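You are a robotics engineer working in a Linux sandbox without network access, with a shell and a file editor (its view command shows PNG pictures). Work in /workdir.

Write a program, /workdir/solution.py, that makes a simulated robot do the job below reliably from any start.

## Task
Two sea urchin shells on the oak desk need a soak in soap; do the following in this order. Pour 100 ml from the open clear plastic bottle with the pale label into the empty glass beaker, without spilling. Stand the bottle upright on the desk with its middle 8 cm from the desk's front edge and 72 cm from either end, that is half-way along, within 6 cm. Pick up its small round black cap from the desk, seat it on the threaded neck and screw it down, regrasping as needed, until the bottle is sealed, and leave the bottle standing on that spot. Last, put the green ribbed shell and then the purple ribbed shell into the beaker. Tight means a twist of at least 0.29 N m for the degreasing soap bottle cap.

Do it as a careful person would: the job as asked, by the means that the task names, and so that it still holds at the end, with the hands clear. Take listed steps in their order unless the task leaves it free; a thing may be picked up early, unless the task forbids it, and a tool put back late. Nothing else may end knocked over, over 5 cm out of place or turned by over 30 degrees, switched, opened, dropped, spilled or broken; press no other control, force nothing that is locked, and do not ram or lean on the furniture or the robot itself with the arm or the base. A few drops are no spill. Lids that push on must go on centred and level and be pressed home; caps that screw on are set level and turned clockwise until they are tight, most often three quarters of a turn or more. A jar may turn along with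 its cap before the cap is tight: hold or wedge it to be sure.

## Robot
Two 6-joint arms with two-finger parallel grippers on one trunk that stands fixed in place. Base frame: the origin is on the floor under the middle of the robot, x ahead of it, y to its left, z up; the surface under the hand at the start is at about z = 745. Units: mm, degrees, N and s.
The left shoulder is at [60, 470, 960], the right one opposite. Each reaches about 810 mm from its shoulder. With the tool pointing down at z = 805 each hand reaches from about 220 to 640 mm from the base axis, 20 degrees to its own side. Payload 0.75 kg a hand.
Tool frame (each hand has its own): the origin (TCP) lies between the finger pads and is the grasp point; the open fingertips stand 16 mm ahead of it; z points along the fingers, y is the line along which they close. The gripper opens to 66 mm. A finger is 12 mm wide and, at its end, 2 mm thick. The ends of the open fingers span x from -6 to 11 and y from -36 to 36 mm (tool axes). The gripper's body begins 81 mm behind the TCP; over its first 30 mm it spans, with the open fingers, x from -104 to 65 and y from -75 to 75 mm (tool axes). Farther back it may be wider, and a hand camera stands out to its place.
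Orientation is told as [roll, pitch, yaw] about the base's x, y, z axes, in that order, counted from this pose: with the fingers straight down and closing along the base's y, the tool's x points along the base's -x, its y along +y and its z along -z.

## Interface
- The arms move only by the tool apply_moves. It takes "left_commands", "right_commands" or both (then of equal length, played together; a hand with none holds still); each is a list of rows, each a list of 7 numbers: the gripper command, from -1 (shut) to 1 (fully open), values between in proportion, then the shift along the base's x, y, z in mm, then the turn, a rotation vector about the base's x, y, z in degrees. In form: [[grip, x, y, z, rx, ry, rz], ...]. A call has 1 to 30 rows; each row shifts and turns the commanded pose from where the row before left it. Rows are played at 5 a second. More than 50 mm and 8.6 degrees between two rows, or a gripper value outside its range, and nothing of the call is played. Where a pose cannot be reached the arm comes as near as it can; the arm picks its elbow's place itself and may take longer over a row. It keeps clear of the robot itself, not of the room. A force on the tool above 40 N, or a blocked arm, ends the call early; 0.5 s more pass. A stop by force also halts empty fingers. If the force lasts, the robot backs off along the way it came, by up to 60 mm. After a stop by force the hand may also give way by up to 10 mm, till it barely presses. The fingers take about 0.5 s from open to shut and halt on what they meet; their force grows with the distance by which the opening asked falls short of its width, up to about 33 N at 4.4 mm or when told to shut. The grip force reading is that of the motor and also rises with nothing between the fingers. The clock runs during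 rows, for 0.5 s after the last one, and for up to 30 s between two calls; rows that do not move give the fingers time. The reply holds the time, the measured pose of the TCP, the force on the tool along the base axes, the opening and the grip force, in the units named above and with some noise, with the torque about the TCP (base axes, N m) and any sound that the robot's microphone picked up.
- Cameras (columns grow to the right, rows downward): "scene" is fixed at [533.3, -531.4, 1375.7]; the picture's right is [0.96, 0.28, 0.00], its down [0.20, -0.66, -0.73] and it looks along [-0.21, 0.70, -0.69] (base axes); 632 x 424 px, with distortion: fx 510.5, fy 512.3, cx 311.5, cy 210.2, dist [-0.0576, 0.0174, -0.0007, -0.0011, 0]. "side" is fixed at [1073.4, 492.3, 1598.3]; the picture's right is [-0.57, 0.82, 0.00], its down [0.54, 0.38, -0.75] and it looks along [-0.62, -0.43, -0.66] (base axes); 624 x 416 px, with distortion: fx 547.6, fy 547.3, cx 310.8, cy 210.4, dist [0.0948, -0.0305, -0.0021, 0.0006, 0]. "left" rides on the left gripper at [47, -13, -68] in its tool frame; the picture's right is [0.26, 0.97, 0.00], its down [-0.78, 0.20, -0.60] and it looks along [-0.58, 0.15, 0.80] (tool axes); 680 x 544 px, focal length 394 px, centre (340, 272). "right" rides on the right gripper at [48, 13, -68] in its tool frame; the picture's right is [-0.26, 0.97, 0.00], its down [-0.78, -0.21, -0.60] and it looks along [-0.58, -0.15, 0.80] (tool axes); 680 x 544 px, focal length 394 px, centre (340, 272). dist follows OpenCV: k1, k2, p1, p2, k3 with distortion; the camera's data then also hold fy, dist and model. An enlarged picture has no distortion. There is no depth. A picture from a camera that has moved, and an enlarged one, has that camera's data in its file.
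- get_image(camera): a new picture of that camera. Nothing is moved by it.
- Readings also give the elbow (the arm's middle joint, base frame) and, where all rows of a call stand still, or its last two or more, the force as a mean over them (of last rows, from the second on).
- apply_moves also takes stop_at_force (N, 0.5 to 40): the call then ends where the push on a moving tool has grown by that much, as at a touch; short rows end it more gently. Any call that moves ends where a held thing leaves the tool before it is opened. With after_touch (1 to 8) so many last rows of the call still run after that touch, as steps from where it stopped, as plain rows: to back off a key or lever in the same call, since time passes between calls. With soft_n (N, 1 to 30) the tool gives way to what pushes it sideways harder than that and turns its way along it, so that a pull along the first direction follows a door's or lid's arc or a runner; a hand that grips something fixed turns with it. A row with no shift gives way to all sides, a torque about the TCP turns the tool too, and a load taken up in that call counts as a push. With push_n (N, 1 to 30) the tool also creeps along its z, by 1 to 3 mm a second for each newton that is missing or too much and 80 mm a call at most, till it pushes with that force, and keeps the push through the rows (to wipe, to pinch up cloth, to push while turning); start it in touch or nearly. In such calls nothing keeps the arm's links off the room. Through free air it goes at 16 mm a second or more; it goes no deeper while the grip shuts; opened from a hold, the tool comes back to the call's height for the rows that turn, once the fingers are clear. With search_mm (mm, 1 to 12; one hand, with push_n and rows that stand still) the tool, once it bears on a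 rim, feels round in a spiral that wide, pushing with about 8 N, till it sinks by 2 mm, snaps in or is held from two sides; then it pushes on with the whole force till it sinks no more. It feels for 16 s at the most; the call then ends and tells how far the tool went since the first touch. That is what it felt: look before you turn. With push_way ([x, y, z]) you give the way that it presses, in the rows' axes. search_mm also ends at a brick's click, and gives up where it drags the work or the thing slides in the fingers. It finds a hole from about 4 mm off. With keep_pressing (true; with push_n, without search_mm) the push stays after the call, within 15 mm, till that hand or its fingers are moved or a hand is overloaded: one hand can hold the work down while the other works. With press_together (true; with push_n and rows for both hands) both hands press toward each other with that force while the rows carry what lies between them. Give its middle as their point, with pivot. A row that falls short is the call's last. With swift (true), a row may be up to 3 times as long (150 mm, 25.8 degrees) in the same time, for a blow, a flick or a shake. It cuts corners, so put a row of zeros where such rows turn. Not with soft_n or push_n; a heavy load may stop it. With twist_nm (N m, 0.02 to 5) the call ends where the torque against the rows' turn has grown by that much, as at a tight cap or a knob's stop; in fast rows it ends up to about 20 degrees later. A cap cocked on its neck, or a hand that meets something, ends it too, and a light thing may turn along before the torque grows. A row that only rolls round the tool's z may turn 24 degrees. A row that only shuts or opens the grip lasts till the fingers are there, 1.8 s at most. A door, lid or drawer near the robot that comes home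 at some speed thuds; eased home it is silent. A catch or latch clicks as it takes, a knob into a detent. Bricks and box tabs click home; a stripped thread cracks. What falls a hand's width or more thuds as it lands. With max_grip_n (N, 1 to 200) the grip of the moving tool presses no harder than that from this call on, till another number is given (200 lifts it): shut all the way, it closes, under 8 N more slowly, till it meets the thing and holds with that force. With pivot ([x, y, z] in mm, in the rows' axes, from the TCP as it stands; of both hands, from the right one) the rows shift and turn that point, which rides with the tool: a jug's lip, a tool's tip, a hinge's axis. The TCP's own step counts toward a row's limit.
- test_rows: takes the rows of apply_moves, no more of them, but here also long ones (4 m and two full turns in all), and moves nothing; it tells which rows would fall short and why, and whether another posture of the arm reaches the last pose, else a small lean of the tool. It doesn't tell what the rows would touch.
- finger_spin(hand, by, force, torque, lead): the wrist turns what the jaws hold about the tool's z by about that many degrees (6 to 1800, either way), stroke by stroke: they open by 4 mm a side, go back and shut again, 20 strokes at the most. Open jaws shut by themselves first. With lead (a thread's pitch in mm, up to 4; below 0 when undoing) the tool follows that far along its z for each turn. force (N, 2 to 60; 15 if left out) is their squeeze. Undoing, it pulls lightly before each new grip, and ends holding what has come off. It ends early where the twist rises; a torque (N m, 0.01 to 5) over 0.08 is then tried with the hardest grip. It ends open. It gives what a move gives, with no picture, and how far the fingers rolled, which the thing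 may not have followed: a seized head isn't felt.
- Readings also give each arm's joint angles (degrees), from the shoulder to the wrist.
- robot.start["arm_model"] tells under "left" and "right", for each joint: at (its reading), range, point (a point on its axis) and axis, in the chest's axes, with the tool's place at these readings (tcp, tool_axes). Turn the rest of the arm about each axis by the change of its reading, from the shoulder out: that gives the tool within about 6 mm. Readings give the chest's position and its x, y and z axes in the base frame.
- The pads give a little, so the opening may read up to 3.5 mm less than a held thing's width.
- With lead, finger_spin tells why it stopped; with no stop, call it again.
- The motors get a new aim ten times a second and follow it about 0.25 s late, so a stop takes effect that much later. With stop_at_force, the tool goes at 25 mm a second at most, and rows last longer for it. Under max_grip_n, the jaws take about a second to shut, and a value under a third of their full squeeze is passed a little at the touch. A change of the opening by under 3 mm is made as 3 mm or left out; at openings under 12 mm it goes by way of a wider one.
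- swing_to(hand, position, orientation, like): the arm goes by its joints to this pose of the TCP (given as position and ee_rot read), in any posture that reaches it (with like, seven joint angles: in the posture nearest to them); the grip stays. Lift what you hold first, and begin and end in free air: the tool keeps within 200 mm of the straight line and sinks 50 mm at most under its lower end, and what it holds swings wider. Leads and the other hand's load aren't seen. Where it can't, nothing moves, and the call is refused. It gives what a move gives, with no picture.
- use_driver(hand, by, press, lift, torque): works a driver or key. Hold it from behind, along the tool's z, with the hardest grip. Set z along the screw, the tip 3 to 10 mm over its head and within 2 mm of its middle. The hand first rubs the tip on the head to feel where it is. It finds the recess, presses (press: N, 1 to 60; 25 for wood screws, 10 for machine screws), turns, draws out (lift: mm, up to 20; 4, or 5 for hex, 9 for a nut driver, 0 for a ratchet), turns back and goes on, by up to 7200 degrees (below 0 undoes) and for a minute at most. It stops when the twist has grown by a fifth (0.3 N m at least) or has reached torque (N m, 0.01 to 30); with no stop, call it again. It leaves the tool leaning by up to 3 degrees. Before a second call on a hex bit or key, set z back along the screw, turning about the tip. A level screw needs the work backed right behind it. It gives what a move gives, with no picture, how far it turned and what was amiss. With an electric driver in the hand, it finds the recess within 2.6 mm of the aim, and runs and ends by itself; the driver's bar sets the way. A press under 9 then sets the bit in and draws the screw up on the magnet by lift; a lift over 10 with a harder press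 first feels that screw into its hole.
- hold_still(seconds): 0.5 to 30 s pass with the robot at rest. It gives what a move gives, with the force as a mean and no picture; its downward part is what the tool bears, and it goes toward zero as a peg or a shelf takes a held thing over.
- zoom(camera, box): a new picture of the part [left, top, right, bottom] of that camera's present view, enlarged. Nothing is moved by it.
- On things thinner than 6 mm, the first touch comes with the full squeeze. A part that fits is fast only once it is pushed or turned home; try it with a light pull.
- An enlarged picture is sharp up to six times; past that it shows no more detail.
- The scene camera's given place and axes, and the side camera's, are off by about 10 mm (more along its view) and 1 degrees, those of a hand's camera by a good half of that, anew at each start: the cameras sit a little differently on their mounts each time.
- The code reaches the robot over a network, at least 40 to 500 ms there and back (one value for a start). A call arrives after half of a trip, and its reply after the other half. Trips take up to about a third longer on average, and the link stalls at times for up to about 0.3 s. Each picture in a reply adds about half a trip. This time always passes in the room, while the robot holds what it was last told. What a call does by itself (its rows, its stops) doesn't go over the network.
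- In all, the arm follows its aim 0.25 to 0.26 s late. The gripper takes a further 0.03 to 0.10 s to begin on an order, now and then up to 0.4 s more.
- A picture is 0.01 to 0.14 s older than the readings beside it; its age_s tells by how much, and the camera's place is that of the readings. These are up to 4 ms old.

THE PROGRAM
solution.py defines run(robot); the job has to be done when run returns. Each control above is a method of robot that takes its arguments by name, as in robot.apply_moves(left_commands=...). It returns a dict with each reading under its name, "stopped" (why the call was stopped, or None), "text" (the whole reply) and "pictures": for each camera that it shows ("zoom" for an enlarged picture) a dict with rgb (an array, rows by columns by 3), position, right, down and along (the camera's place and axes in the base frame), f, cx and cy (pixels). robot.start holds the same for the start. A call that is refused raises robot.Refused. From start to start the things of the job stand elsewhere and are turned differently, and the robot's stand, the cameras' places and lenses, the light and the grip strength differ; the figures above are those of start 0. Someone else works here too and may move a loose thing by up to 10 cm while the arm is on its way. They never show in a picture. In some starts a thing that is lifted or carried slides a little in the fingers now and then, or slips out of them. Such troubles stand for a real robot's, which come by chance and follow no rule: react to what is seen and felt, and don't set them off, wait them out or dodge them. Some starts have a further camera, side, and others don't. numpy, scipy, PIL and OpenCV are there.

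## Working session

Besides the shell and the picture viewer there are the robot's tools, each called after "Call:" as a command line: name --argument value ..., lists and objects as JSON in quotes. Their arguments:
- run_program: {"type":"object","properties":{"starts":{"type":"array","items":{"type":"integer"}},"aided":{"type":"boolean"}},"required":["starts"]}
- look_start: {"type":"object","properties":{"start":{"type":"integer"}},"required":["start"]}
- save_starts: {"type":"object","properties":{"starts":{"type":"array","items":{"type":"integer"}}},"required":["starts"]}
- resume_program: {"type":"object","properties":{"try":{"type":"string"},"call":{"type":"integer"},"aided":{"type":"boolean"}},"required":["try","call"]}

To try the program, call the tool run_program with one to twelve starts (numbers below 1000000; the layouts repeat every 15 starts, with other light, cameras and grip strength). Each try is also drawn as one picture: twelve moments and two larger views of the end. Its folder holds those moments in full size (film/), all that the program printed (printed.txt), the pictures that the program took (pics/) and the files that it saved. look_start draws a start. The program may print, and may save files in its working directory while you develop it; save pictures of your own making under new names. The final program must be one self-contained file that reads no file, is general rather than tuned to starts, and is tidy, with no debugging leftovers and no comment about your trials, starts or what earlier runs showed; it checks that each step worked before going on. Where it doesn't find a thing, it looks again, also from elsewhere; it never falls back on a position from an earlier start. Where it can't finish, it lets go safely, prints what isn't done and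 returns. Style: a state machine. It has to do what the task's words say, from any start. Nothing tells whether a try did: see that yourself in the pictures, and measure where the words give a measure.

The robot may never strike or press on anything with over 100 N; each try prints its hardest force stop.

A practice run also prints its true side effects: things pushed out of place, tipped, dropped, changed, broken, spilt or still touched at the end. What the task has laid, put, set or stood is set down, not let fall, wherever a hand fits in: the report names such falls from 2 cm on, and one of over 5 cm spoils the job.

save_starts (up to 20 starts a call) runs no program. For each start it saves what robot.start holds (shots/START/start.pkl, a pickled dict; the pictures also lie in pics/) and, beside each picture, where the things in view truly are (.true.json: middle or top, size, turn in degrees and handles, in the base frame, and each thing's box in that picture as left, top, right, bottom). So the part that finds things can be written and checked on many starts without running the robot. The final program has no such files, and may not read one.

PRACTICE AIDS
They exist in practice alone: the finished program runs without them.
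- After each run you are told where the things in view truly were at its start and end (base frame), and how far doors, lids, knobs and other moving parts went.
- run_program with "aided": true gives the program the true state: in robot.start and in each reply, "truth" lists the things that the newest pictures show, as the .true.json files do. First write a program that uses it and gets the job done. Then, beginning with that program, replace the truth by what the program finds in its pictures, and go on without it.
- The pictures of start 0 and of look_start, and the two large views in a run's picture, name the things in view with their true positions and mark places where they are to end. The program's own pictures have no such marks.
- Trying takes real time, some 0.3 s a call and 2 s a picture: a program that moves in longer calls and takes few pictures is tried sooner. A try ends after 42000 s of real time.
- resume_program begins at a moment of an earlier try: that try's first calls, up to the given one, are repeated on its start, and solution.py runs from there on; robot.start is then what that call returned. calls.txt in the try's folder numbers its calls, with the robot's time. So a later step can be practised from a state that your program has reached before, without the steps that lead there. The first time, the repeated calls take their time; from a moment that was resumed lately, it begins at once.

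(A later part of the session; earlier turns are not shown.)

```bash
cd /workdir && cat src/p60_world.py src/p90_job.py
```

```text
# ---------------------------------------------------------------------------
# Keeping clear
# ---------------------------------------------------------------------------

# Balls (x, y, z, radius) that cover one open finger and the rest of the hand, tool axes.
FINGER_BALLS = np.array([(3, 35, 12, 5), (1, 38, 0, 9), (7, 42, -17, 10), (-7, 42, -17, 10),
                         (10, 46, -35, 11), (-13, 46, -35, 11), (14, 49, -54, 13),
                         (-17, 49, -54, 13), (8, 49, -70, 14), (-9, 49, -70, 14)], float)
HAND_BALLS = np.array([(-2, y, -93, 26) for y in (-54, -27, 0, 27, 54)]
                      + [(-5, 0, -125, 35), (-7, 0, -160, 35), (0, 0, -200, 42),
                         (-85, 0, -113, 31), (-50, 0, -120, 20)], float)
LINK_BALLS = 6              # along the forearm, and along the upper arm
# Upright cylinders (radius, height) that cover each thing.
SOLIDS = {"bottle": [(30, 115), (24, 132), (17, 162)], "beaker": [(39, 95)], "cap": [(17, 16)],
          "green shell": [(21, 24)], "purple shell": [(22, 25)]}
PLATE = np.array([(-230, -595, 785), (190, 595, 835)], float)   # the arms stand on it
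COLUMN = 98.0               # the robot keeps each hand so far from its shoulder's axis
# How high office things are, by depth behind the front edge: papers, then keyboards.
CLUTTER = (250.0, 290.0), (4.0, 18.0)
WORK_DEPTH = 490.0          # tall ones stand farther back than this
LEAST_ELBOW = 37.0
UNREACHABLE = -1000.0


@dataclass
class Desk:
    spot: np.ndarray        # where the bottle is to stand
    inward: np.ndarray

    def depth(self, points):
        """How far these points lie behind the front edge."""
        return (points - self.spot) @ self.inward + SPOT_DEPTH

    def point(self, along, depth):
        """The points so far to the left of the desk's middle and behind its front edge."""
        return (self.spot + np.multiply.outer(along, np.cross(UP, self.inward))
                + np.multiply.outer(depth - SPOT_DEPTH, self.inward))


class World:
    """Where things stand, and which poses and paths keep clear of them."""

    def __init__(self, arms):
        self.arms = arms
        self.top = DESK_HEIGHT
        self.desk = None
        self.places = {}    # the middle of the foot of each thing that stands on the desk
        self.random = np.random.default_rng(0)

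    def leeway(self, name, feet):
        """The gap between the thing, if it stood at each of feet, and the nearest other."""
        gaps = [level_distance(feet, foot) - SOLIDS[name][0][0] - SOLIDS[other][0][0]
                for other, foot in self.places.items() if other != name]
        return np.min([np.full(feet.shape[:-1], np.inf), *gaps], axis=0)

    def plausible(self, name, place):
        """Whether the thing can be there: on the desk, and not inside another thing."""
        return ((self.desk is None or 0.0 < self.desk.depth(place) < WORK_DEPTH - 100.0)
                and self.leeway(name, place) > -15.0)

    def fits(self, name, foot):
        """Whether the thing stands at foot already, or has room to be stood there."""
        return np.array_equal(self.places.get(name), foot) or self.leeway(name, foot) > 12.0

    def free_spots(self, name):
        """Bare places near the desk's front for a thing; those nearest to both arms first."""
        feet = self.desk.point(*grid(np.arange(-340.0, 121.0, 30.0), np.arange(70.0, 201.0, 30.0)))
        feet[:, 2] = self.top
        leeway = self.leeway(name, feet)
        reach = np.max([level_distance(feet, arm.kin.shoulder) for arm in self.arms], axis=0)
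        order = np.argsort(reach + 2.0 * (80.0 - leeway).clip(0.0))
        return feet[order[leeway[order] > 30.0]]

    def imagined(self, name, foot):
        """The world as it would be with the thing standing at foot."""
        world = copy.copy(self)
        world.places = {**self.places, name: foot}
        return world

    @staticmethod
    def balls(arm, joints, opening=None, load=None):
        """Centres and radii of balls over the arm, and how many of them, at the head of
        the list, belong to its fingers and their load."""
        finger = FINGER_BALLS + [0, (arm.width if opening is None else opening) / 2 - 33, 0, 0]
        load = arm.load if load is None else load
        camera = np.r_[arm.camera + [4.0, 0.0, -9.0], 18.0]
        local = np.vstack([finger, finger * [1, -1, 1, 1], load, HAND_BALLS, camera])
        place, axes, elbow, wrist = (part[..., None, :] for part in arm.kin.chain(joints))
        share = np.linspace(0.0, 0.85, LINK_BALLS)[:, None]
        centres = np.concatenate([place + local[:, :3] @ flipped(axes[..., 0, :]),
                                  elbow + share * (wrist - elbow),
                                  elbow + 0.6 * share * (arm.kin.shoulder - elbow)], axis=-2)
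        radii = np.r_[local[:, 3], np.repeat([38.0, 45.0], LINK_BALLS)]
        return centres, radii, 2 * len(finger) + len(load)

    def gaps(self, centres, radii, ignore=(), crowd=None):
        """How far each ball is from the nearest thing, or ball of the crowd."""
        gap = np.linalg.norm(centres - centres.clip(*PLATE), axis=-1)
        for name, foot in self.places.items():
            if name not in ignore:
                apart = level_distance(centres, foot)
                for radius, height in SOLIDS[name]:
                    out, up = apart - radius, centres[..., 2] - foot[2] - height
                    gap = np.minimum(gap, np.hypot(out.clip(0), up.clip(0)))
        if crowd is not None:
            points = np.nan_to_num(centres).reshape(-1, 3)
            sizes = np.broadcast_to(crowd[1], crowd[0].shape[:-1]).ravel()
            apart = [(cdist(batch, crowd[0].reshape(-1, 3)) - sizes).min(axis=1)
                     for batch in np.array_split(points, len(points) // 2000 + 1)]
            gap = np.minimum(gap, np.concatenate(apart).reshape(gap.shape))
        return gap - radii

    def crowd(self, arm):
        """The balls of the other arm as it stands."""
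        other = self.arms[1 - self.arms.index(arm)]
        return self.balls(other, other.joints)

    def room(self, arm, joints, opening=None, load=None, ignore=(), low=False, crowd=None):
        """The least clearance of the arm in each of these postures. With low, the fingers
        and their load may come down to the desk."""
        lowest, highest = arm.kin.limits.T + arm.zero
        fits = np.all((joints > lowest + 3.0) & (joints < highest - 3.0), axis=-1)
        fits &= (joints[..., 2] > LEAST_ELBOW) & (np.abs(joints[..., 0]) < 110.0)
        if load is None and arm.hold and arm.hold.name == "bottle":
            fits &= (arm.kin.forward(joints)[1] @ arm.hold.axis)[..., 2] > 0.8     # upright enough
        centres, radii, tips = self.balls(arm, joints[fits], opening, load)
        depth = self.desk.depth(centres) + radii if self.desk else CLUTTER[0][1]
        floor = centres[..., 2] - radii - self.top - np.interp(depth, *CLUTTER)
        if low:
            floor[..., :tips] = np.inf
        gap = np.minimum(self.gaps(centres, radii, ignore, crowd),
                         np.minimum(2.0 * floor, WORK_DEPTH - depth))   # heights are known best
        hand_out = (level_distance(centres, arm.kin.shoulder) - radii)[..., :-2 * LINK_BALLS]
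        room = np.full(fits.shape, UNREACHABLE)
        room[fits] = np.minimum(gap.min(axis=-1), hand_out.min(axis=-1) - COLUMN)
        return room

    def route(self, arm, goal):
        """Postures that lead the arm to goal through free air, or None."""
        crowd = self.crowd(arm)
        ends = np.array([arm.joints, goal])
        room = self.room(arm, ends, crowd=crowd)
        if room[1] < 0.0:
            return None
        places, axes = arm.kin.forward(ends[:, None])
        lifted = arm.kin.inverse(places + np.outer([30.0, 80.0, 150.0, 240.0], UP), axes,
                                 np.sign(ends[:, 4:5]))
        raised = ends[:, None] - np.outer([5.0, 12.0, 24.0], [0, 1, 0, 0, 0, 0])
        near = np.vstack([*raised, *lifted, arm.home])
        near = near[~np.isnan(near).any(axis=1)]
        for margin, count in ((25.0, 80), (25.0, 160), (14.0, 160), (7.0, 160)):
            margin = min(margin, room.min() - 3.0)
            one, other = self.random.choice(near, (2, count))
            strewn = (one + self.random.random((count, 1)) * (other - one)
                      + self.random.normal(0.0, 1.0, (count, 6)) * [20, 15, 20, 15, 25, 15])
            nodes = np.vstack([near, strewn])
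            nodes = np.vstack([ends, nodes[self.room(arm, nodes, crowd=crowd) > margin]])
            path = shortest_chain(
                nodes, lambda line: self.room(arm, line, crowd=crowd).min() > margin)
            if path is not None:
                return path
        return None

    def vantages(self, arm, target, distances, elevations, ignore=(), crowd=None, breadth=15.0):
        """Free postures from which the arm's camera has a clear sight of target, and the
        camera's place in each. Elevation is the angle by which the sight slopes down."""
        crowd = self.crowd(arm) if crowd is None else crowd
        azimuth, elevation, distance, spin, bend = grid(
            np.arange(-180, 180, 15), elevations, distances, np.arange(-150, 151, 30), (1, -1))
        sight = tool_axes(azimuth, elevation, spin)
        aside = np.cross(unit(BEST_SIGHT - arm.camera), UP)
        axes = sight @ from_rotvec(unit(aside) * np.degrees(np.arcsin(np.linalg.norm(aside))))
        eyes = target - distance[:, None] * sight[..., 2]
        joints = arm.kin.inverse(eyes - axes @ arm.camera, axes, bend)
        keep = ((joints[:, 2] > LEAST_ELBOW + 8.0) & (np.abs(joints[:, 3]) < 100.0)
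                & (np.abs(joints[:, 4]) > 12.0) & (eyes[:, 0] > PLATE[1, 0]))
        joints, eyes = joints[keep], eyes[keep]
        keep = self.room(arm, joints, crowd=crowd) > 30.0
        joints, eyes = joints[keep], eyes[keep]
        short = np.linspace(35.0, np.linalg.norm(target - eyes, axis=1), 14).T     # of the target
        line = target + short[..., None] * unit(eyes - target)[:, None]
        radii = breadth * (1.0 - short / short[:, -1:])
        keep = self.gaps(line, radii, ignore, crowd).min(axis=-1) > 0.0
        return joints[keep], eyes[keep]


def shortest_chain(nodes, is_free):
    """The postures that lead from the first node to the second along free lines, or None."""
    lengths = joint_distance(nodes[:, None], nodes) + 5.0
    for _ in range(300):
        total, before = dijkstra(lengths, indices=1, return_predecessors=True)
        if np.isinf(total[0]):
            break
        chain = [0]
        while chain[-1] != 1:
            chain.append(before[chain[-1]])
        for a, b in zip(chain, chain[1:]):
            if not is_free(np.linspace(nodes[a], nodes[b], int(lengths[a, b] / 1.5) + 2)[1:]):
                lengths[a, b] = lengths[b, a] = np.inf
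                break
        else:
            return nodes[chain[1:]]
    return None


# ---------------------------------------------------------------------------
# The job
# ---------------------------------------------------------------------------

SHELLS = ("green shell", "purple shell")
POURING, STANDING = "pour the soap", "stand the bottle on its spot"
CAPPING, SOAKING = "screw the cap down", "put the {} into the beaker"
SPOT_PLAY = (22.0, 38.0)    # the bottle may be stood so far off the spot, to be in reach
SPOT_LIMIT = 47.0           # found farther off than this, it is stood anew
# A pose out of reach or a blank picture may also show as an error of the numerics.
TROUBLES = (Setback, ValueError, IndexError, cv2.error)


class Job(Handler):
    """The state machine. Each state is a method that gives the name of the next one, or
    raises a Setback; then the hands recover and the state is tried again."""

    # Where a state needs a thing in the hand: the state that fetches it.
    FETCHED_BY = {"aim_bottle": "take_bottle", "pour": "take_bottle",
                  "stand_bottle": "take_bottle", "seat_cap": "take_cap",
                  "pass_shell": "take_shell", "drop_shell": "take_shell"}
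    MOST_VISITS = 12        # to any one state

    def __init__(self, robot):
        super().__init__(robot)
        self.to_do = [POURING, STANDING, CAPPING, *map(SOAKING.format, SHELLS)]
        self.shells = list(SHELLS)
        self.holds_tried = np.zeros(2 * len(POURING_HOLDS))
        self.holder = None      # the arm that steadies the bottle
        self.pouring = self.cap_way = self.capping = self.relay = None

    def run(self, state="survey"):
        visits, trouble = collections.Counter(), None
        while state != "done":
            visits[state] += 1
            if visits[state] > self.MOST_VISITS:
                self.give_up()
                break
            try:
                if trouble:
                    state = self.recover(state, trouble)
                self.checkpoint(state)
                state, trouble = getattr(self, state)(), None
            except TROUBLES as setback:
                print(f"Setback in {state}: {setback}")
                log(f"SETBACK in {state}: {setback}")
                trouble = setback
        print("Not done: " + "; ".join(self.to_do) if self.to_do else "The job is done.")

    @property
    def carrier(self):
        return next((arm for arm in self.arms if arm.hold), None)

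    def tick_off(self, step):
        self.to_do = [other for other in self.to_do if other != step]

    @property
    def busy(self):
        return [arm for arm in self.arms if arm.hold or arm is self.holder]

    def recover(self, state, trouble):
        """Clears the empty hands away, lays down what has slid, finds what is missing, and
        gives the state to go on in."""
        missing = trouble.name if isinstance(trouble, Missing) else None
        if self.carrier and self.carrier.hold.name == missing:
            self.withdraw(self.carrier)
        self.end_pouring(rise=70.0 * (missing == "beaker"))
        for arm in self.arms:
            if arm not in self.busy:
                self.withdraw(arm)
        if self.carrier and (isinstance(trouble, BadHold) or not self.carrier.hold.trusted
                             or state in self.FETCHED_BY.values()):
            self.put_back(self.carrier)
        if missing in SHELLS and state != "take_shell":
            return "check_shell"
        if missing and not self.search(missing, self.busy):
            raise Setback(f"the {missing} was not found")
        if self.carrier:
            return {"pour": "aim_bottle", "screw_cap": "seat_cap"}.get(state, state)
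        if state == "screw_cap" and "cap" in self.world.places:
            return "take_cap"
        return self.FETCHED_BY.get(state, state)

    def end_pouring(self, rise=0.0):
        """Turns the bottle upright again, so much higher than it was, if it is tilted."""
        pouring = self.pouring
        if pouring and pouring.tilt:
            if self.carrier:
                pouring.beaker = pouring.beaker + rise * UP
                pouring.swing(0.0)
                self.carrier.hold.stripes = None        # the soap stands lower now
            pouring.tilt = 0.0

    def give_up(self):
        """Sets down what is held and clears the hands."""
        with contextlib.suppress(*TROUBLES):
            self.end_pouring()
            if self.carrier:
                self.put_back(self.carrier)
        for arm in sorted(self.arms, key=lambda arm: arm is self.holder):
            with contextlib.suppress(*TROUBLES):
                self.withdraw(arm)

    def survey(self):
        """Calibrates the arms, and finds the things and the desk."""
        self.calibrate()
        log("errors", *[np.r_[a.zero, a.mount] for a in self.arms])
        self.find_things()
        self.find_desk()
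        for name in SHAPES:
            if name not in self.world.places and not self.search(name):
                raise Setback(f"the {name} was not found")
        self.recalibrate()
        self.find_things()
        log("errors", *[np.r_[a.zero, a.mount] for a in self.arms])
        return "take_bottle"

    def feet(self):
        """Places for the bottle, on or near the asked spot, each with the cost of the work
        that is left to do round it."""
        spot = np.r_[self.world.desk.spot[:2], self.world.top]
        for foot in np.vstack([spot, *(spot + circle(radius, 8) for radius in SPOT_PLAY)]):
            world = self.world.imagined("bottle", foot)
            cost = (level_distance(foot, spot) / 14.0) ** 2
            if CAPPING in self.to_do:
                cost += least_cost(cap_ways(world, foot))
            for name in self.shells:
                cost += min(least_cost(best_grasp(world, arm, name, world.places[name])
                                       for arm in self.arms), 200.0)
            yield foot, cost

    def standing(self, arm, hold, feet):
        """The best way to stand the bottle, held like this, on one of feet."""
        return min((grasp_at(self.world, arm, hold, foot, cost) for foot, cost in feet),
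                   key=lambda way: way.cost)

    def take_bottle(self):
        world, ways, feet = self.world, [], list(self.feet())
        foot, to_pour = world.places["bottle"], POURING in self.to_do
        for k, (arm, hold) in enumerate(itertools.product(self.arms, POURING_HOLDS)):
            cost = 25.0 * self.holds_tried[k] + self.standing(arm, hold, feet).cost
            if to_pour:
                cost += least_cost(pour_ways(world, arm, hold, foot))
            ways.append(grasp_at(world, arm, hold, foot, cost))
        way = cheapest(ways, "take the bottle")
        if to_pour:
            self.locate("beaker", way.arm)
        self.pick_up(way)
        self.holds_tried += [other is way for other in ways]
        self.ring("lifted", way.arm)
        return "aim_bottle" if to_pour else "stand_bottle"

    def aim_bottle(self):
        arm = self.carrier
        for way in pour_ways(self.world, arm, arm.hold, arm.pose[0]):
            self.pouring = Pouring(self, arm, way, self.pouring)
            if self.pouring.watchable():
                self.pouring.aim()
                return "pour"
        raise BadHold("there is no way to pour")

    def pour(self):
        pouring = self.pouring
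        pouring.fill()
        self.tick_off(POURING)
        print(f"Poured {pouring.content:.0f} ml.")
        self.end_pouring()
        self.keep("gend", pouring.picture()); log("end read", pouring.gauge.read(self.kept["gend"])); self.kept["bk"] = pouring.beaker; self.ring("poured", self.carrier)
        self.park(pouring.watcher)
        return "stand_bottle"

    def stand_bottle(self):
        arm = self.carrier
        self.check_hold(arm)
        way = cheapest([self.standing(arm, arm.hold, self.feet())], "stand the bottle", BadHold)
        self.set_down(arm, way.foot, way.azimuth)
        self.park(arm)
        return "steady_bottle" if CAPPING in self.to_do else "inspect"

    def steady_bottle(self):
        """One hand takes hold of the standing bottle, after the other has measured its place."""
        places = self.world.places
        ways = [way for way in cap_ways(self.world, places["bottle"]) if np.isfinite(way.cost)]
        if not ways or level_distance(places["bottle"], self.world.desk.spot) > SPOT_LIMIT:
            return "take_bottle"
        self.cap_way = way = cheapest(ways, "cap the bottle")
        log("cap way", way.cost, way.steadying.arm.name, way.steadying.azimuth, way.hold.axis, way.hold.bend, way.stroke[[0, -1]])
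        holder = way.steadying.arm
        self.locate("bottle", self.other(holder))
        seen = places["bottle"]
        self.park(self.other(holder))
        self.grasp(way.steadying)
        log("holder less capper", places["bottle"] - seen, way.steadying.hold.point(holder.pose) - seen)
        if level_distance(places["bottle"], seen) < 7.0:
            places["bottle"] = np.r_[seen[:2], places["bottle"][2]]
        self.holder = holder
        self.tick_off(STANDING)
        return "take_cap"

    def take_cap(self):
        capper = self.other(self.holder)
        way = grasp_at(self.world, capper, self.cap_way.hold, self.world.places["cap"],
                       crowd=self.world.crowd(capper))
        if not np.isfinite(way.cost):
            return "free_bottle"
        self.pick_up(way)
        return "seat_cap"

    def seat_cap(self):
        capping = Capping(self, self.carrier, self.cap_way.stroke)
        capping.seat()
        self.capping = capping
        return "screw_cap"

    def screw_cap(self):
        self.capping.screw()
        self.tick_off(CAPPING)
        self.shapes["bottle"] = CAPPED_BOTTLE
        return "free_bottle"

    def free_bottle(self):
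        for arm in (self.other(self.holder), self.holder):
            self.withdraw(arm)
        self.holder = None
        return "steady_bottle" if CAPPING in self.to_do else "take_shell"

    def take_shell(self):
        if self.shells[0] not in self.world.places:
            return "check_shell"
        way = cheapest(shell_ways(self.world, self.shells[0]), f"take the {self.shells[0]}")
        arm, self.relay = way.grasp.arm, way.relay
        log("shell way", self.shells[0], arm.name, way.cost, way.grasp.hold.axis, way.relay and way.relay.foot)
        self.park(self.other(arm))
        if self.relay is None:
            self.locate("beaker", arm)
        self.pick_up(way.grasp)
        return "drop_shell" if self.relay is None else "pass_shell"

    def pass_shell(self):
        """Lays the shell down within the other hand's reach."""
        self.set_down(self.carrier, self.relay.foot, self.relay.azimuth)
        return "take_shell"

    def drop_shell(self):
        """Lowers the shell into the beaker as far as the fingers fit, and lets it go."""
        arm, places = self.carrier, self.world.places
        hold, opening = arm.hold, arm.width + RELEASE_PLAY
        drop = cheapest(drops(self.world, arm, hold), "reach the beaker", BadHold)
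        place = places["beaker"] + release_place(hold, drop.axes, opening)
        self.go(arm, arm.kin.inverse(place + HOVER * UP, drop.axes, drop.bend), within=2.0)
        self.check_hold(arm)
        view = self.look(arm)
        hold.foot = hold.foot + self.shift_in_hand(arm, view)
        places["beaker"] = self.confirm("beaker", [view])
        place = places["beaker"] + release_place(hold, drop.axes, opening)
        self.ease(arm, place + 18.0 * UP, drop.axes)
        self.confirm("beaker", [self.look(arm)])
        self.ease(arm, place, drop.axes)
        self.check_hold(arm)
        arm.hold = None
        self.set_grip(arm, opening)
        self.glide(arm, place + HOVER * UP, speed=8.0)
        self.set_grip(arm, FULL_OPENING)
        return "check_shell"

    def check_shell(self):
        """Looks for the shell in the beaker and, if it is not there, on the desk."""
        name, beaker = self.shells[0], self.world.places["beaker"]
        for arm in sorted(self.arms, key=lambda arm: level_distance(arm.pose[0], beaker)):
            view = self.look_at(arm, beaker + 70.0 * UP, *CLOSE_SIGHTS, ("beaker",))
            if view and shows_afloat(view, name, beaker):
                self.keep("after" + name[0], view)
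                self.world.places.pop(name, None)
                self.tick_off(SOAKING.format(self.shells.pop(0)))
                return "take_shell" if self.shells else "inspect"
            self.park(arm)
        if not self.search(name):
            raise Setback(f"the {name} was not found")
        return "take_shell"

    def inspect(self):
        """Checks that the capped bottle is still on its spot, and clears the hands."""
        places = self.world.places
        arms = sorted(self.arms, key=lambda arm: level_distance(arm.pose[0], places["bottle"]))
        self.park(arms[1])
        self.locate("bottle", arms[0])
        self.park(arms[0])
        if level_distance(places["bottle"], self.world.desk.spot) > SPOT_LIMIT:
            self.to_do = [STANDING]
            return "take_bottle"
        self.tick_off(STANDING)
        return "done"


def run(robot):
    Job(robot).run()
```

```bash
cd /workdir && cat src/p75_hold.py src/p78_handle.py src/p88_shell.py
```

```text
# ---------------------------------------------------------------------------
# Ways to hold things
# ---------------------------------------------------------------------------

# Balls (height, radius) along the axis of each thing that is carried.
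CARRIED = {"bottle": [(20, 32), (50, 32), (80, 32), (104, 30), (128, 21), (148, 18)],
           "cap": [(8, 18)], "green shell": [(12, 20)], "purple shell": [(12, 21)]}
# The squeeze for each thing, and the least and the most that the opening then reads.
GRIPS = {"bottle": (200.0, 46.0, 61.5), "cap": (14.0, 27.0, 37.0),
         "green shell": (6.0, 33.0, 45.0), "purple shell": (6.0, 35.0, 47.0)}
FULL_OPENING = 66.0
APPROACH = 65.0             # the last, straight part of the way to a thing
LIFT = 32.0                 # things are carried this far over the desk where they can be
SLIDE = 30.0                # allowed for when a thing has slid in the fingers


@dataclass
class Hold:
    """How a thing sits in the fingers."""
    name: str
    upright: np.ndarray     # the tool's axes when it stands upright, at azimuth 0
    foot: np.ndarray        # the middle of its foot, tool axes
    bend: float             # the posture of the wrist
    taken_from: np.ndarray | None = None
    stripes: np.ndarray | None = None       # how the bottle's wall looked at the last check
    trusted: bool = True                    # no longer, once the thing is being put back

    @classmethod
    def planned(cls, name, dip, height, gripped_at, bend):
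        """The thing's axis, at this height, passes through gripped_at (tool axes)."""
        upright = tool_axes(0.0, dip)
        return cls(name, upright, np.array(gripped_at) - height * (UP @ upright), bend)

    @property
    def axis(self):
        return UP @ self.upright

    @property
    def load(self):
        return np.array([np.r_[self.foot + z * self.axis, r] for z, r in CARRIED[self.name]])

    def pose(self, foot, azimuth):
        """The tool's pose that stands the thing's foot there."""
        axes = axis_turn(2, azimuth) @ self.upright
        return foot - axes @ self.foot, axes

    def point(self, pose, height=0.0):
        """Where the thing's axis is at this height, for this pose of the tool."""
        return pose[0] + pose[1] @ (self.foot + height * self.axis)

    def azimuth(self, axes):
        return bearing((axes @ self.upright.T)[..., 0])


def fingertip_holds(name):
    """Holds of a low thing from above, each with a cost that grows with the hand's slant."""
    return [(Hold.planned(name, dip, SHAPES[name].height, (2.0, 0.0, 11.0), bend),
             (90.0 - dip) / 6.0)
            for dip in (90.0, 82.0, 74.0, 66.0, 58.0, 52.0) for bend in (1.0, -1.0)]


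def azimuths_for(arm, place, spread=60.0):
    """Directions in which the hand may point at this place, and how awkward each is."""
    offsets = np.arange(-spread, spread + 1.0, 5.0)
    return bearing(place - arm.kin.shoulder) + offsets, (offsets / 25.0) ** 2


def way_cost(world, arm, joints, least=6.0, **options):
    """How poor each way (a row of postures) is; infinite if it is blocked or jerky."""
    room = world.room(arm, joints, low=True, **options).min(axis=-1)
    smooth = np.abs(np.diff(joints, axis=-2)).max(axis=(-1, -2)) < 40.0
    stretch = ((62.0 - joints[..., 2].min(axis=-1)).clip(0.0) / 7.0) ** 2
    bend = np.abs(joints[..., 4] - arm.zero[4]).min(axis=-1)
    cost = ((30.0 - room).clip(0.0) / 6.0) ** 2 + stretch + (17.0 - bend).clip(0.0) / 2.0
    return np.where(smooth & (room > least) & (bend > LEAST_BEND), cost, np.inf)


def approaches(world, arm, hold, foot, **options):
    """Azimuths from which the open hand can reach the thing along its z, and their costs."""
    azimuths, cost = azimuths_for(arm, foot, 60.0 if hold.name == "bottle" else 100.0)
    place, axes = hold.pose(foot, azimuths[:, None])
    joints = arm.kin.inverse(place - np.linspace(0.0, APPROACH, 4)[:, None] * axes[..., 2], axes,
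                             hold.bend)
    cost += way_cost(world, arm, joints, opening=FULL_OPENING, load=NO_LOAD, ignore=(hold.name,),
                     **options)
    return azimuths, cost if world.fits(hold.name, foot) else cost + np.inf


@dataclass
class Grasp:
    cost: float
    arm: Arm
    hold: Hold
    foot: np.ndarray
    azimuth: float


def grasp_at(world, arm, hold, foot, extra=0.0, **options):
    """The best way for this arm to have this hold on a thing that stands at foot."""
    azimuths, costs = approaches(world, arm, hold, foot, **options)
    return Grasp(costs.min() + extra, arm, hold, foot, azimuths[costs.argmin()])


def least_cost(ways):
    return min((way.cost for way in ways), default=np.inf)


def cheapest(ways, what, failure=Setback):
    best = min(ways, key=lambda way: way.cost, default=None)
    if best is None or not np.isfinite(best.cost):
        raise failure(f"there is no way to {what}")
    return best


def carrying_path(world, arm, place, axes):
    """Postures that take the held thing, upright and as low as it can go, to this pose of
    the tool: up, across or round what is in the way, and down. None if there is no way."""
    (start, start_axes), hold = arm.pose, arm.hold
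    crowd = world.crowd(arm)
    halfway = from_rotvec(to_rotvec(axes @ start_axes.T) / 2.0) @ start_axes
    aside = np.cross(UP, unit((place - start) * [1, 1, 0]))
    lowest = max(start[2], place[2], world.top + LIFT - (axes @ hold.foot)[2])
    best, best_cost = None, np.inf
    for rise, detour in zip(*grid((0, 20, 45, 75, 110, 150), (0, 50, -50, 100, -100, 160, -160))):
        if 0.1 * rise + 0.01 * abs(detour) < best_cost:
            via = (start + place) / 2.0 + detour * aside
            level = [(np.r_[point[:2], lowest + rise], turn)
                     for point, turn in ((start, start_axes), (via, halfway), (place, axes))]
            path = arm.kin.straight([(start, start_axes), *level, (place, axes)], hold.bend)
            room = world.room(arm, path, low=True, crowd=crowd)
            wanted = min(room[0], room[-1], 22.0) - 2.0
            cost = 0.1 * rise + 0.01 * abs(detour) + max(wanted - room.min(), 0.0)
            if (room.min() > max(min(wanted, 8.0), -50.0) and cost < best_cost
                    and np.abs(np.diff(path, axis=0)).max() < 20.0
                    and np.abs(path[:, 4] - arm.zero[4]).min() > LEAST_BEND - 1.0):
                best, best_cost = path, cost
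    return best


# ---------------------------------------------------------------------------
# Picking up and setting down
# ---------------------------------------------------------------------------

def wall_stripes(view, pose, hold):
    """The level edges (the soap's surface, the label and its print) that the hand's own view
    shows on the held bottle's near wall, in rows half a millimetre apart."""
    spokes = circle(29.5, 120, hold.axis)
    spokes = np.roll(spokes, 15 - np.argmax(spokes @ view.arm.camera), axis=0)[:30]
    points = hold.foot + np.arange(30.0, 98.0, 0.5)[:, None, None] * hold.axis + spokes
    wall = sampled(tones(view), view.project(pose[0] + points @ pose[1].T))
    edges = np.nan_to_num(np.tanh((wall[3:] - wall[:-3]) / (0.4, 0.08, 0.08)))
    edges = ndimage.gaussian_filter(edges, (1.5, 6.0, 0.0))
    edges -= ndimage.gaussian_filter1d(edges, 10.0, axis=0)
    edges *= np.abs(edges)
    return edges / (np.linalg.norm(edges) + 1e-9)


def have_shifted(before, after):
    """Whether two sets of stripes match clearly better when shifted by over 7 mm."""
    shifts = np.arange(-14, 80)
    match = np.array([np.sum(np.roll(before, -shift, axis=0) * after) for shift in shifts])
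    log("stripes", shifts[match.argmax()] / 2, "%.2f %.2f" % (match[shifts <= 14].max(), match[shifts > 14].max()))
    return match[shifts > 14].max() > 2.0 * match[shifts <= 14].max() + 0.04


class Handler(Crew):
    """A crew that also picks things up and sets them down."""

    def confirm(self, name, views, free=LEVEL, foot=None):
        """Checks that the views show the thing about where it is noted; gives its place."""
        shape = self.shapes[name]
        noted = (self.world.places[name] if foot is None else foot) + shape.height * UP
        centre, fit, seen = refine(shape, views, noted, free=free)
        log("confirm", name, len(views), centre - noted, "%.2f %.1f" % (fit, seen))
        if fit < shape.least_fit or seen < 0.45:
            raise Missing(name)
        return centre - shape.height * UP

    def grasp(self, way):
        """Measures the thing's place, reaches for it and shuts the fingers on it."""
        arm, hold, places = way.arm, way.hold, self.world.places
        self.set_grip(arm, FULL_OPENING)
        afar = self.locate(hold.name, arm)
        place, axes = hold.pose(places[hold.name], way.azimuth)
        self.go(arm, arm.kin.inverse(place - APPROACH * axes[:, 2], axes, hold.bend), within=2.0)
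        near = self.look(arm)
        self.confirm(hold.name, [near], near.axes.T[:2])
        if unit(near.origin - place) @ unit(afar.origin - place) < 0.9:
            places[hold.name] = self.confirm(hold.name, [afar, near], np.eye(3))
        else:
            places[hold.name] = self.confirm(hold.name, [near])
        place, axes = hold.pose(places[hold.name], way.azimuth)
        self.ease(arm, place - (45.0 if hold.name == "bottle" else 22.0) * axes[:, 2], axes)
        self.confirm(hold.name, [self.look(arm)], near.axes.T[:2])
        self.ease(arm, place - 6.0 * axes[:, 2], axes)      # settling must not meet the desk
        self.glide(arm, place, axes, speed=3.0)
        self.squeeze(arm, hold.name)

    def pick_up(self, way):
        self.grasp(way)
        arm, foot = way.arm, self.world.places.pop(way.hold.name)
        place, axes = arm.pose
        centred = (foot - place) @ axes * [1.0, 0.0, 1.0]
        log("in hand less planned", centred - way.hold.foot)
        arm.hold = replace(way.hold, foot=centred, taken_from=foot)
        self.check_hold(arm)
        self.glide(arm, place + LIFT * UP, rest=3)
        arm.learn()
        self.check_hold(arm)

    def ease(self, arm, place, axes, within=1.0):
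        """Glides slowly to a pose in free air and settles there."""
        self.glide(arm, place, axes, speed=8.0)
        self.settle(arm, arm.solve(place, axes), within)

    def squeeze(self, arm, name, force=None):
        usual, least, most = GRIPS[name]
        self.set_grip(arm, 0.0, force or usual)
        log("squeeze", name, arm.width, self.reply[arm.name + "_gripper_force"])
        if arm.width > most and name != "bottle":       # the fingertips may drag on the desk
            self.set_grip(arm, FULL_OPENING)
            self.glide(arm, arm.pose[0] + 2.5 * UP, speed=3.0)
            self.set_grip(arm, 0.0, force or usual)
            log("squeeze again", name, arm.width)
        if not least < arm.width < most:
            raise Missing(name, "is not between the fingers")

    def check_hold(self, arm):
        """Checks that the thing is still in the fingers, and sits there as it did."""
        hold = arm.hold
        if arm.width < 10.0:
            raise Missing(hold.name, "has slipped out of the fingers")
        if not hold.trusted:
            return
        slid = arm.width < GRIPS[hold.name][1]
        if hold.name == "bottle" and not slid:
            before, hold.stripes = hold.stripes, wall_stripes(self.look(arm), arm.pose, hold)
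            slid = before is not None and have_shifted(before, hold.stripes)
        if slid:
            raise BadHold(f"the {hold.name} has slid in the fingers")

    def shift_in_hand(self, arm, view):
        """How far the hand's own camera shows a small thing to be from its place in the
        fingers, tool axes. It is 0 if the picture does not tell."""
        hold, shape, (_, axes) = arm.hold, SHAPES[arm.hold.name], arm.pose
        expected = hold.point(arm.pose, shape.height)
        centre, fit, seen = refine(shape, [view], expected, axes @ hold.axis, axes.T[:2])
        log("in hand", hold.name, (centre - expected) @ axes, "%.2f %.1f" % (fit, seen))
        return (centre - expected) @ axes * (fit > shape.sure_fit and seen > 0.3)

    def carry(self, arm, place, axes):
        """Takes the held thing to this pose of the tool, low over the desk if it can. The
        bottle goes in short legs, so that it is not dragged far if it slides down."""
        goal = arm.kin.inverse(place, axes, arm.hold.bend)
        path = carrying_path(self.world, arm, place, axes)
        if path is None:
            path = self.world.route(arm, goal)
        if path is None:
            raise BadHold(f"there is no free way for the {arm.hold.name}")
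        legs = len(path) // 13 + 1 if arm.hold.name == "bottle" else 1
        for leg in np.array_split(path, legs):
            self.follow(arm, leg, speed=20.0, rest=3)
            self.check_hold(arm)
        self.settle(arm, goal, 1.5)

    def set_down(self, arm, foot, azimuth):
        """Lowers the held thing until the desk bears it, and lets go of it."""
        place, axes = arm.hold.pose(foot, azimuth)
        self.carry(arm, place + 26.0 * UP, axes)
        for height in np.arange(18.0, -2.0 * SLIDE - 15.0, -4.0):
            self.glide(arm, place + height * UP, axes, speed=4.0, rest=1)
            if (arm.pose[0] - place)[2] > height + 4.0:
                break
        log("touched at", height, arm.pose[0] - place, arm.force)
        self.let_go(arm)

    def put_back(self, arm):
        """Sets the held thing, which may hang lower than it did, down on a near free place."""
        hold, here = arm.hold, arm.hold.point(arm.pose)
        feet = np.vstack([hold.taken_from, self.world.free_spots(hold.name)])
        ways = [grasp_at(self.world, arm, hold, foot, 0.2 * level_distance(foot, here),
                         crowd=self.world.crowd(arm)) for foot in feet]
        way = cheapest(ways, f"lay the {hold.name} down")
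        if hold.trusted:
            slide = SLIDE if arm.width > GRIPS[hold.name][1] else 2.0 * SLIDE
            arm.hold = replace(hold, foot=hold.foot - slide * hold.axis, trusted=False)
        self.set_down(arm, way.foot, way.azimuth)

    def let_go(self, arm):
        """Opens the fingers and draws the hand back, noting the place of what it held."""
        if arm.hold:
            self.world.places[arm.hold.name] = np.r_[arm.hold.point(arm.pose)[:2], self.world.top]
            arm.hold = None
        self.set_grip(arm, FULL_OPENING)
        place, axes = arm.pose
        self.glide(arm, place - APPROACH * axes[:, 2])

    def withdraw(self, arm):
        """Takes a hand that holds nothing back and up, out of the way of all things."""
        if joint_distance(arm.joints, arm.home) > 5.0:
            with contextlib.suppress(Setback):
                if arm.hold or arm.pose[0][2] < self.world.top + 200.0:
                    self.let_go(arm)
                    raised = arm.joints - [0.0, 15.0, 0.0, 0.0, 0.0, 0.0]
                    if self.world.room(arm, raised[None], crowd=self.world.crowd(arm)) > 10.0:
                        self.follow(arm, [raised])
            self.set_grip(arm, FULL_OPENING)
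            self.park(arm)


# ---------------------------------------------------------------------------
# Shells
# ---------------------------------------------------------------------------

RELEASE_PLAY = 5.0          # the fingers open by this much to let a shell go
RELAY_COST = 15.0
HOVER = 35.0                # a shell waits this far over the place where it is let go


def finger_points(opening):
    """Points along the outer edges of both fingers, tool axes."""
    table = np.array(FINGER[::-1], float)
    z = np.arange(-50.0, 17.0, 2.0)
    low, high, outer = (np.interp(z, table[:, 0], table[:, k]) for k in (1, 2, 4))
    return np.vstack([np.column_stack([x, side * (outer + opening / 2.0 - 33.0), z])
                      for x in (low, high) for side in (1.0, -1.0)])


def release_place(hold, axes, opening):
    """Where the tool, turned like axes, holds a shell lowest in the beaker's mouth; from
    the beaker's foot."""
    middle = axes @ (hold.foot + SHAPES[hold.name].height * hold.axis)
    fingers = finger_points(opening + 1.0) @ axes.T - middle
    too_wide = np.hypot(fingers[:, 0], fingers[:, 1]) > Gauge.RADIUS - 3.0
    return (SHAPES["beaker"].height + 2.0 - fingers[too_wide, 2].min()) * UP - middle


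@dataclass
class Drop:
    cost: float
    axes: np.ndarray
    bend: float


def drops(world, arm, hold):
    """Ways for this arm to lower a shell into the beaker's mouth."""
    beaker = world.places["beaker"]
    azimuths, awkward = azimuths_for(arm, beaker)
    for dip, bend in itertools.product((90.0, 80.0, 70.0, 60.0, 50.0, 42.0), (1.0, -1.0)):
        axes = tool_axes(azimuths, dip)
        offset = release_place(hold, tool_axes(0.0, dip), 47.0)
        places = beaker + axis_turn(2, azimuths) @ offset
        joints = arm.kin.inverse(places[:, None] + np.array([0.0, HOVER])[:, None] * UP,
                                 axes[:, None], bend)
        costs = awkward + (90.0 - dip) / 4.0 + way_cost(
            world, arm, joints, opening=48.0, load=NO_LOAD, ignore=("beaker", hold.name))
        yield Drop(costs.min(), axes[costs.argmin()], bend)


def shows_afloat(view, name, beaker):
    """Whether the view shows this shell in the beaker, bright on the dark soap."""
    points = beaker + 38.0 * UP + np.array([circle(radius, 24) for radius in (8, 16, 22, 27)])
    tone = sampled(tones(view), view.project(points))
    log("afloat", name, np.mean((SHAPES[name].shade(tone) > 0.15) & (tone[..., 0] > 3.7)))
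    return np.mean((SHAPES[name].shade(tone) > 0.15) & (tone[..., 0] > 3.7)) > 0.08


def best_grasp(world, arm, name, foot):
    return min((grasp_at(world, arm, hold, foot, extra) for hold, extra in fingertip_holds(name)),
               key=lambda way: way.cost)


@dataclass
class ShellWay:
    cost: float
    grasp: Grasp
    relay: Grasp | None     # how the shell is first laid down for the other hand


def shell_ways(world, name):
    for arm, other in itertools.permutations(world.arms):
        grasp = best_grasp(world, arm, name, world.places[name])
        direct, second = (min(drop.cost for drop in drops(world, hand, grasp.hold))
                          for hand in (arm, other))
        yield ShellWay(grasp.cost + direct, grasp, None)
        if np.isfinite(grasp.cost) and second + RELAY_COST < direct:
            for foot in world.free_spots(name)[:5]:
                relay = grasp_at(world, arm, grasp.hold, foot)
                cost = relay.cost + best_grasp(world, other, name, foot).cost + second
                yield ShellWay(grasp.cost + cost + RELAY_COST, grasp, relay)
```

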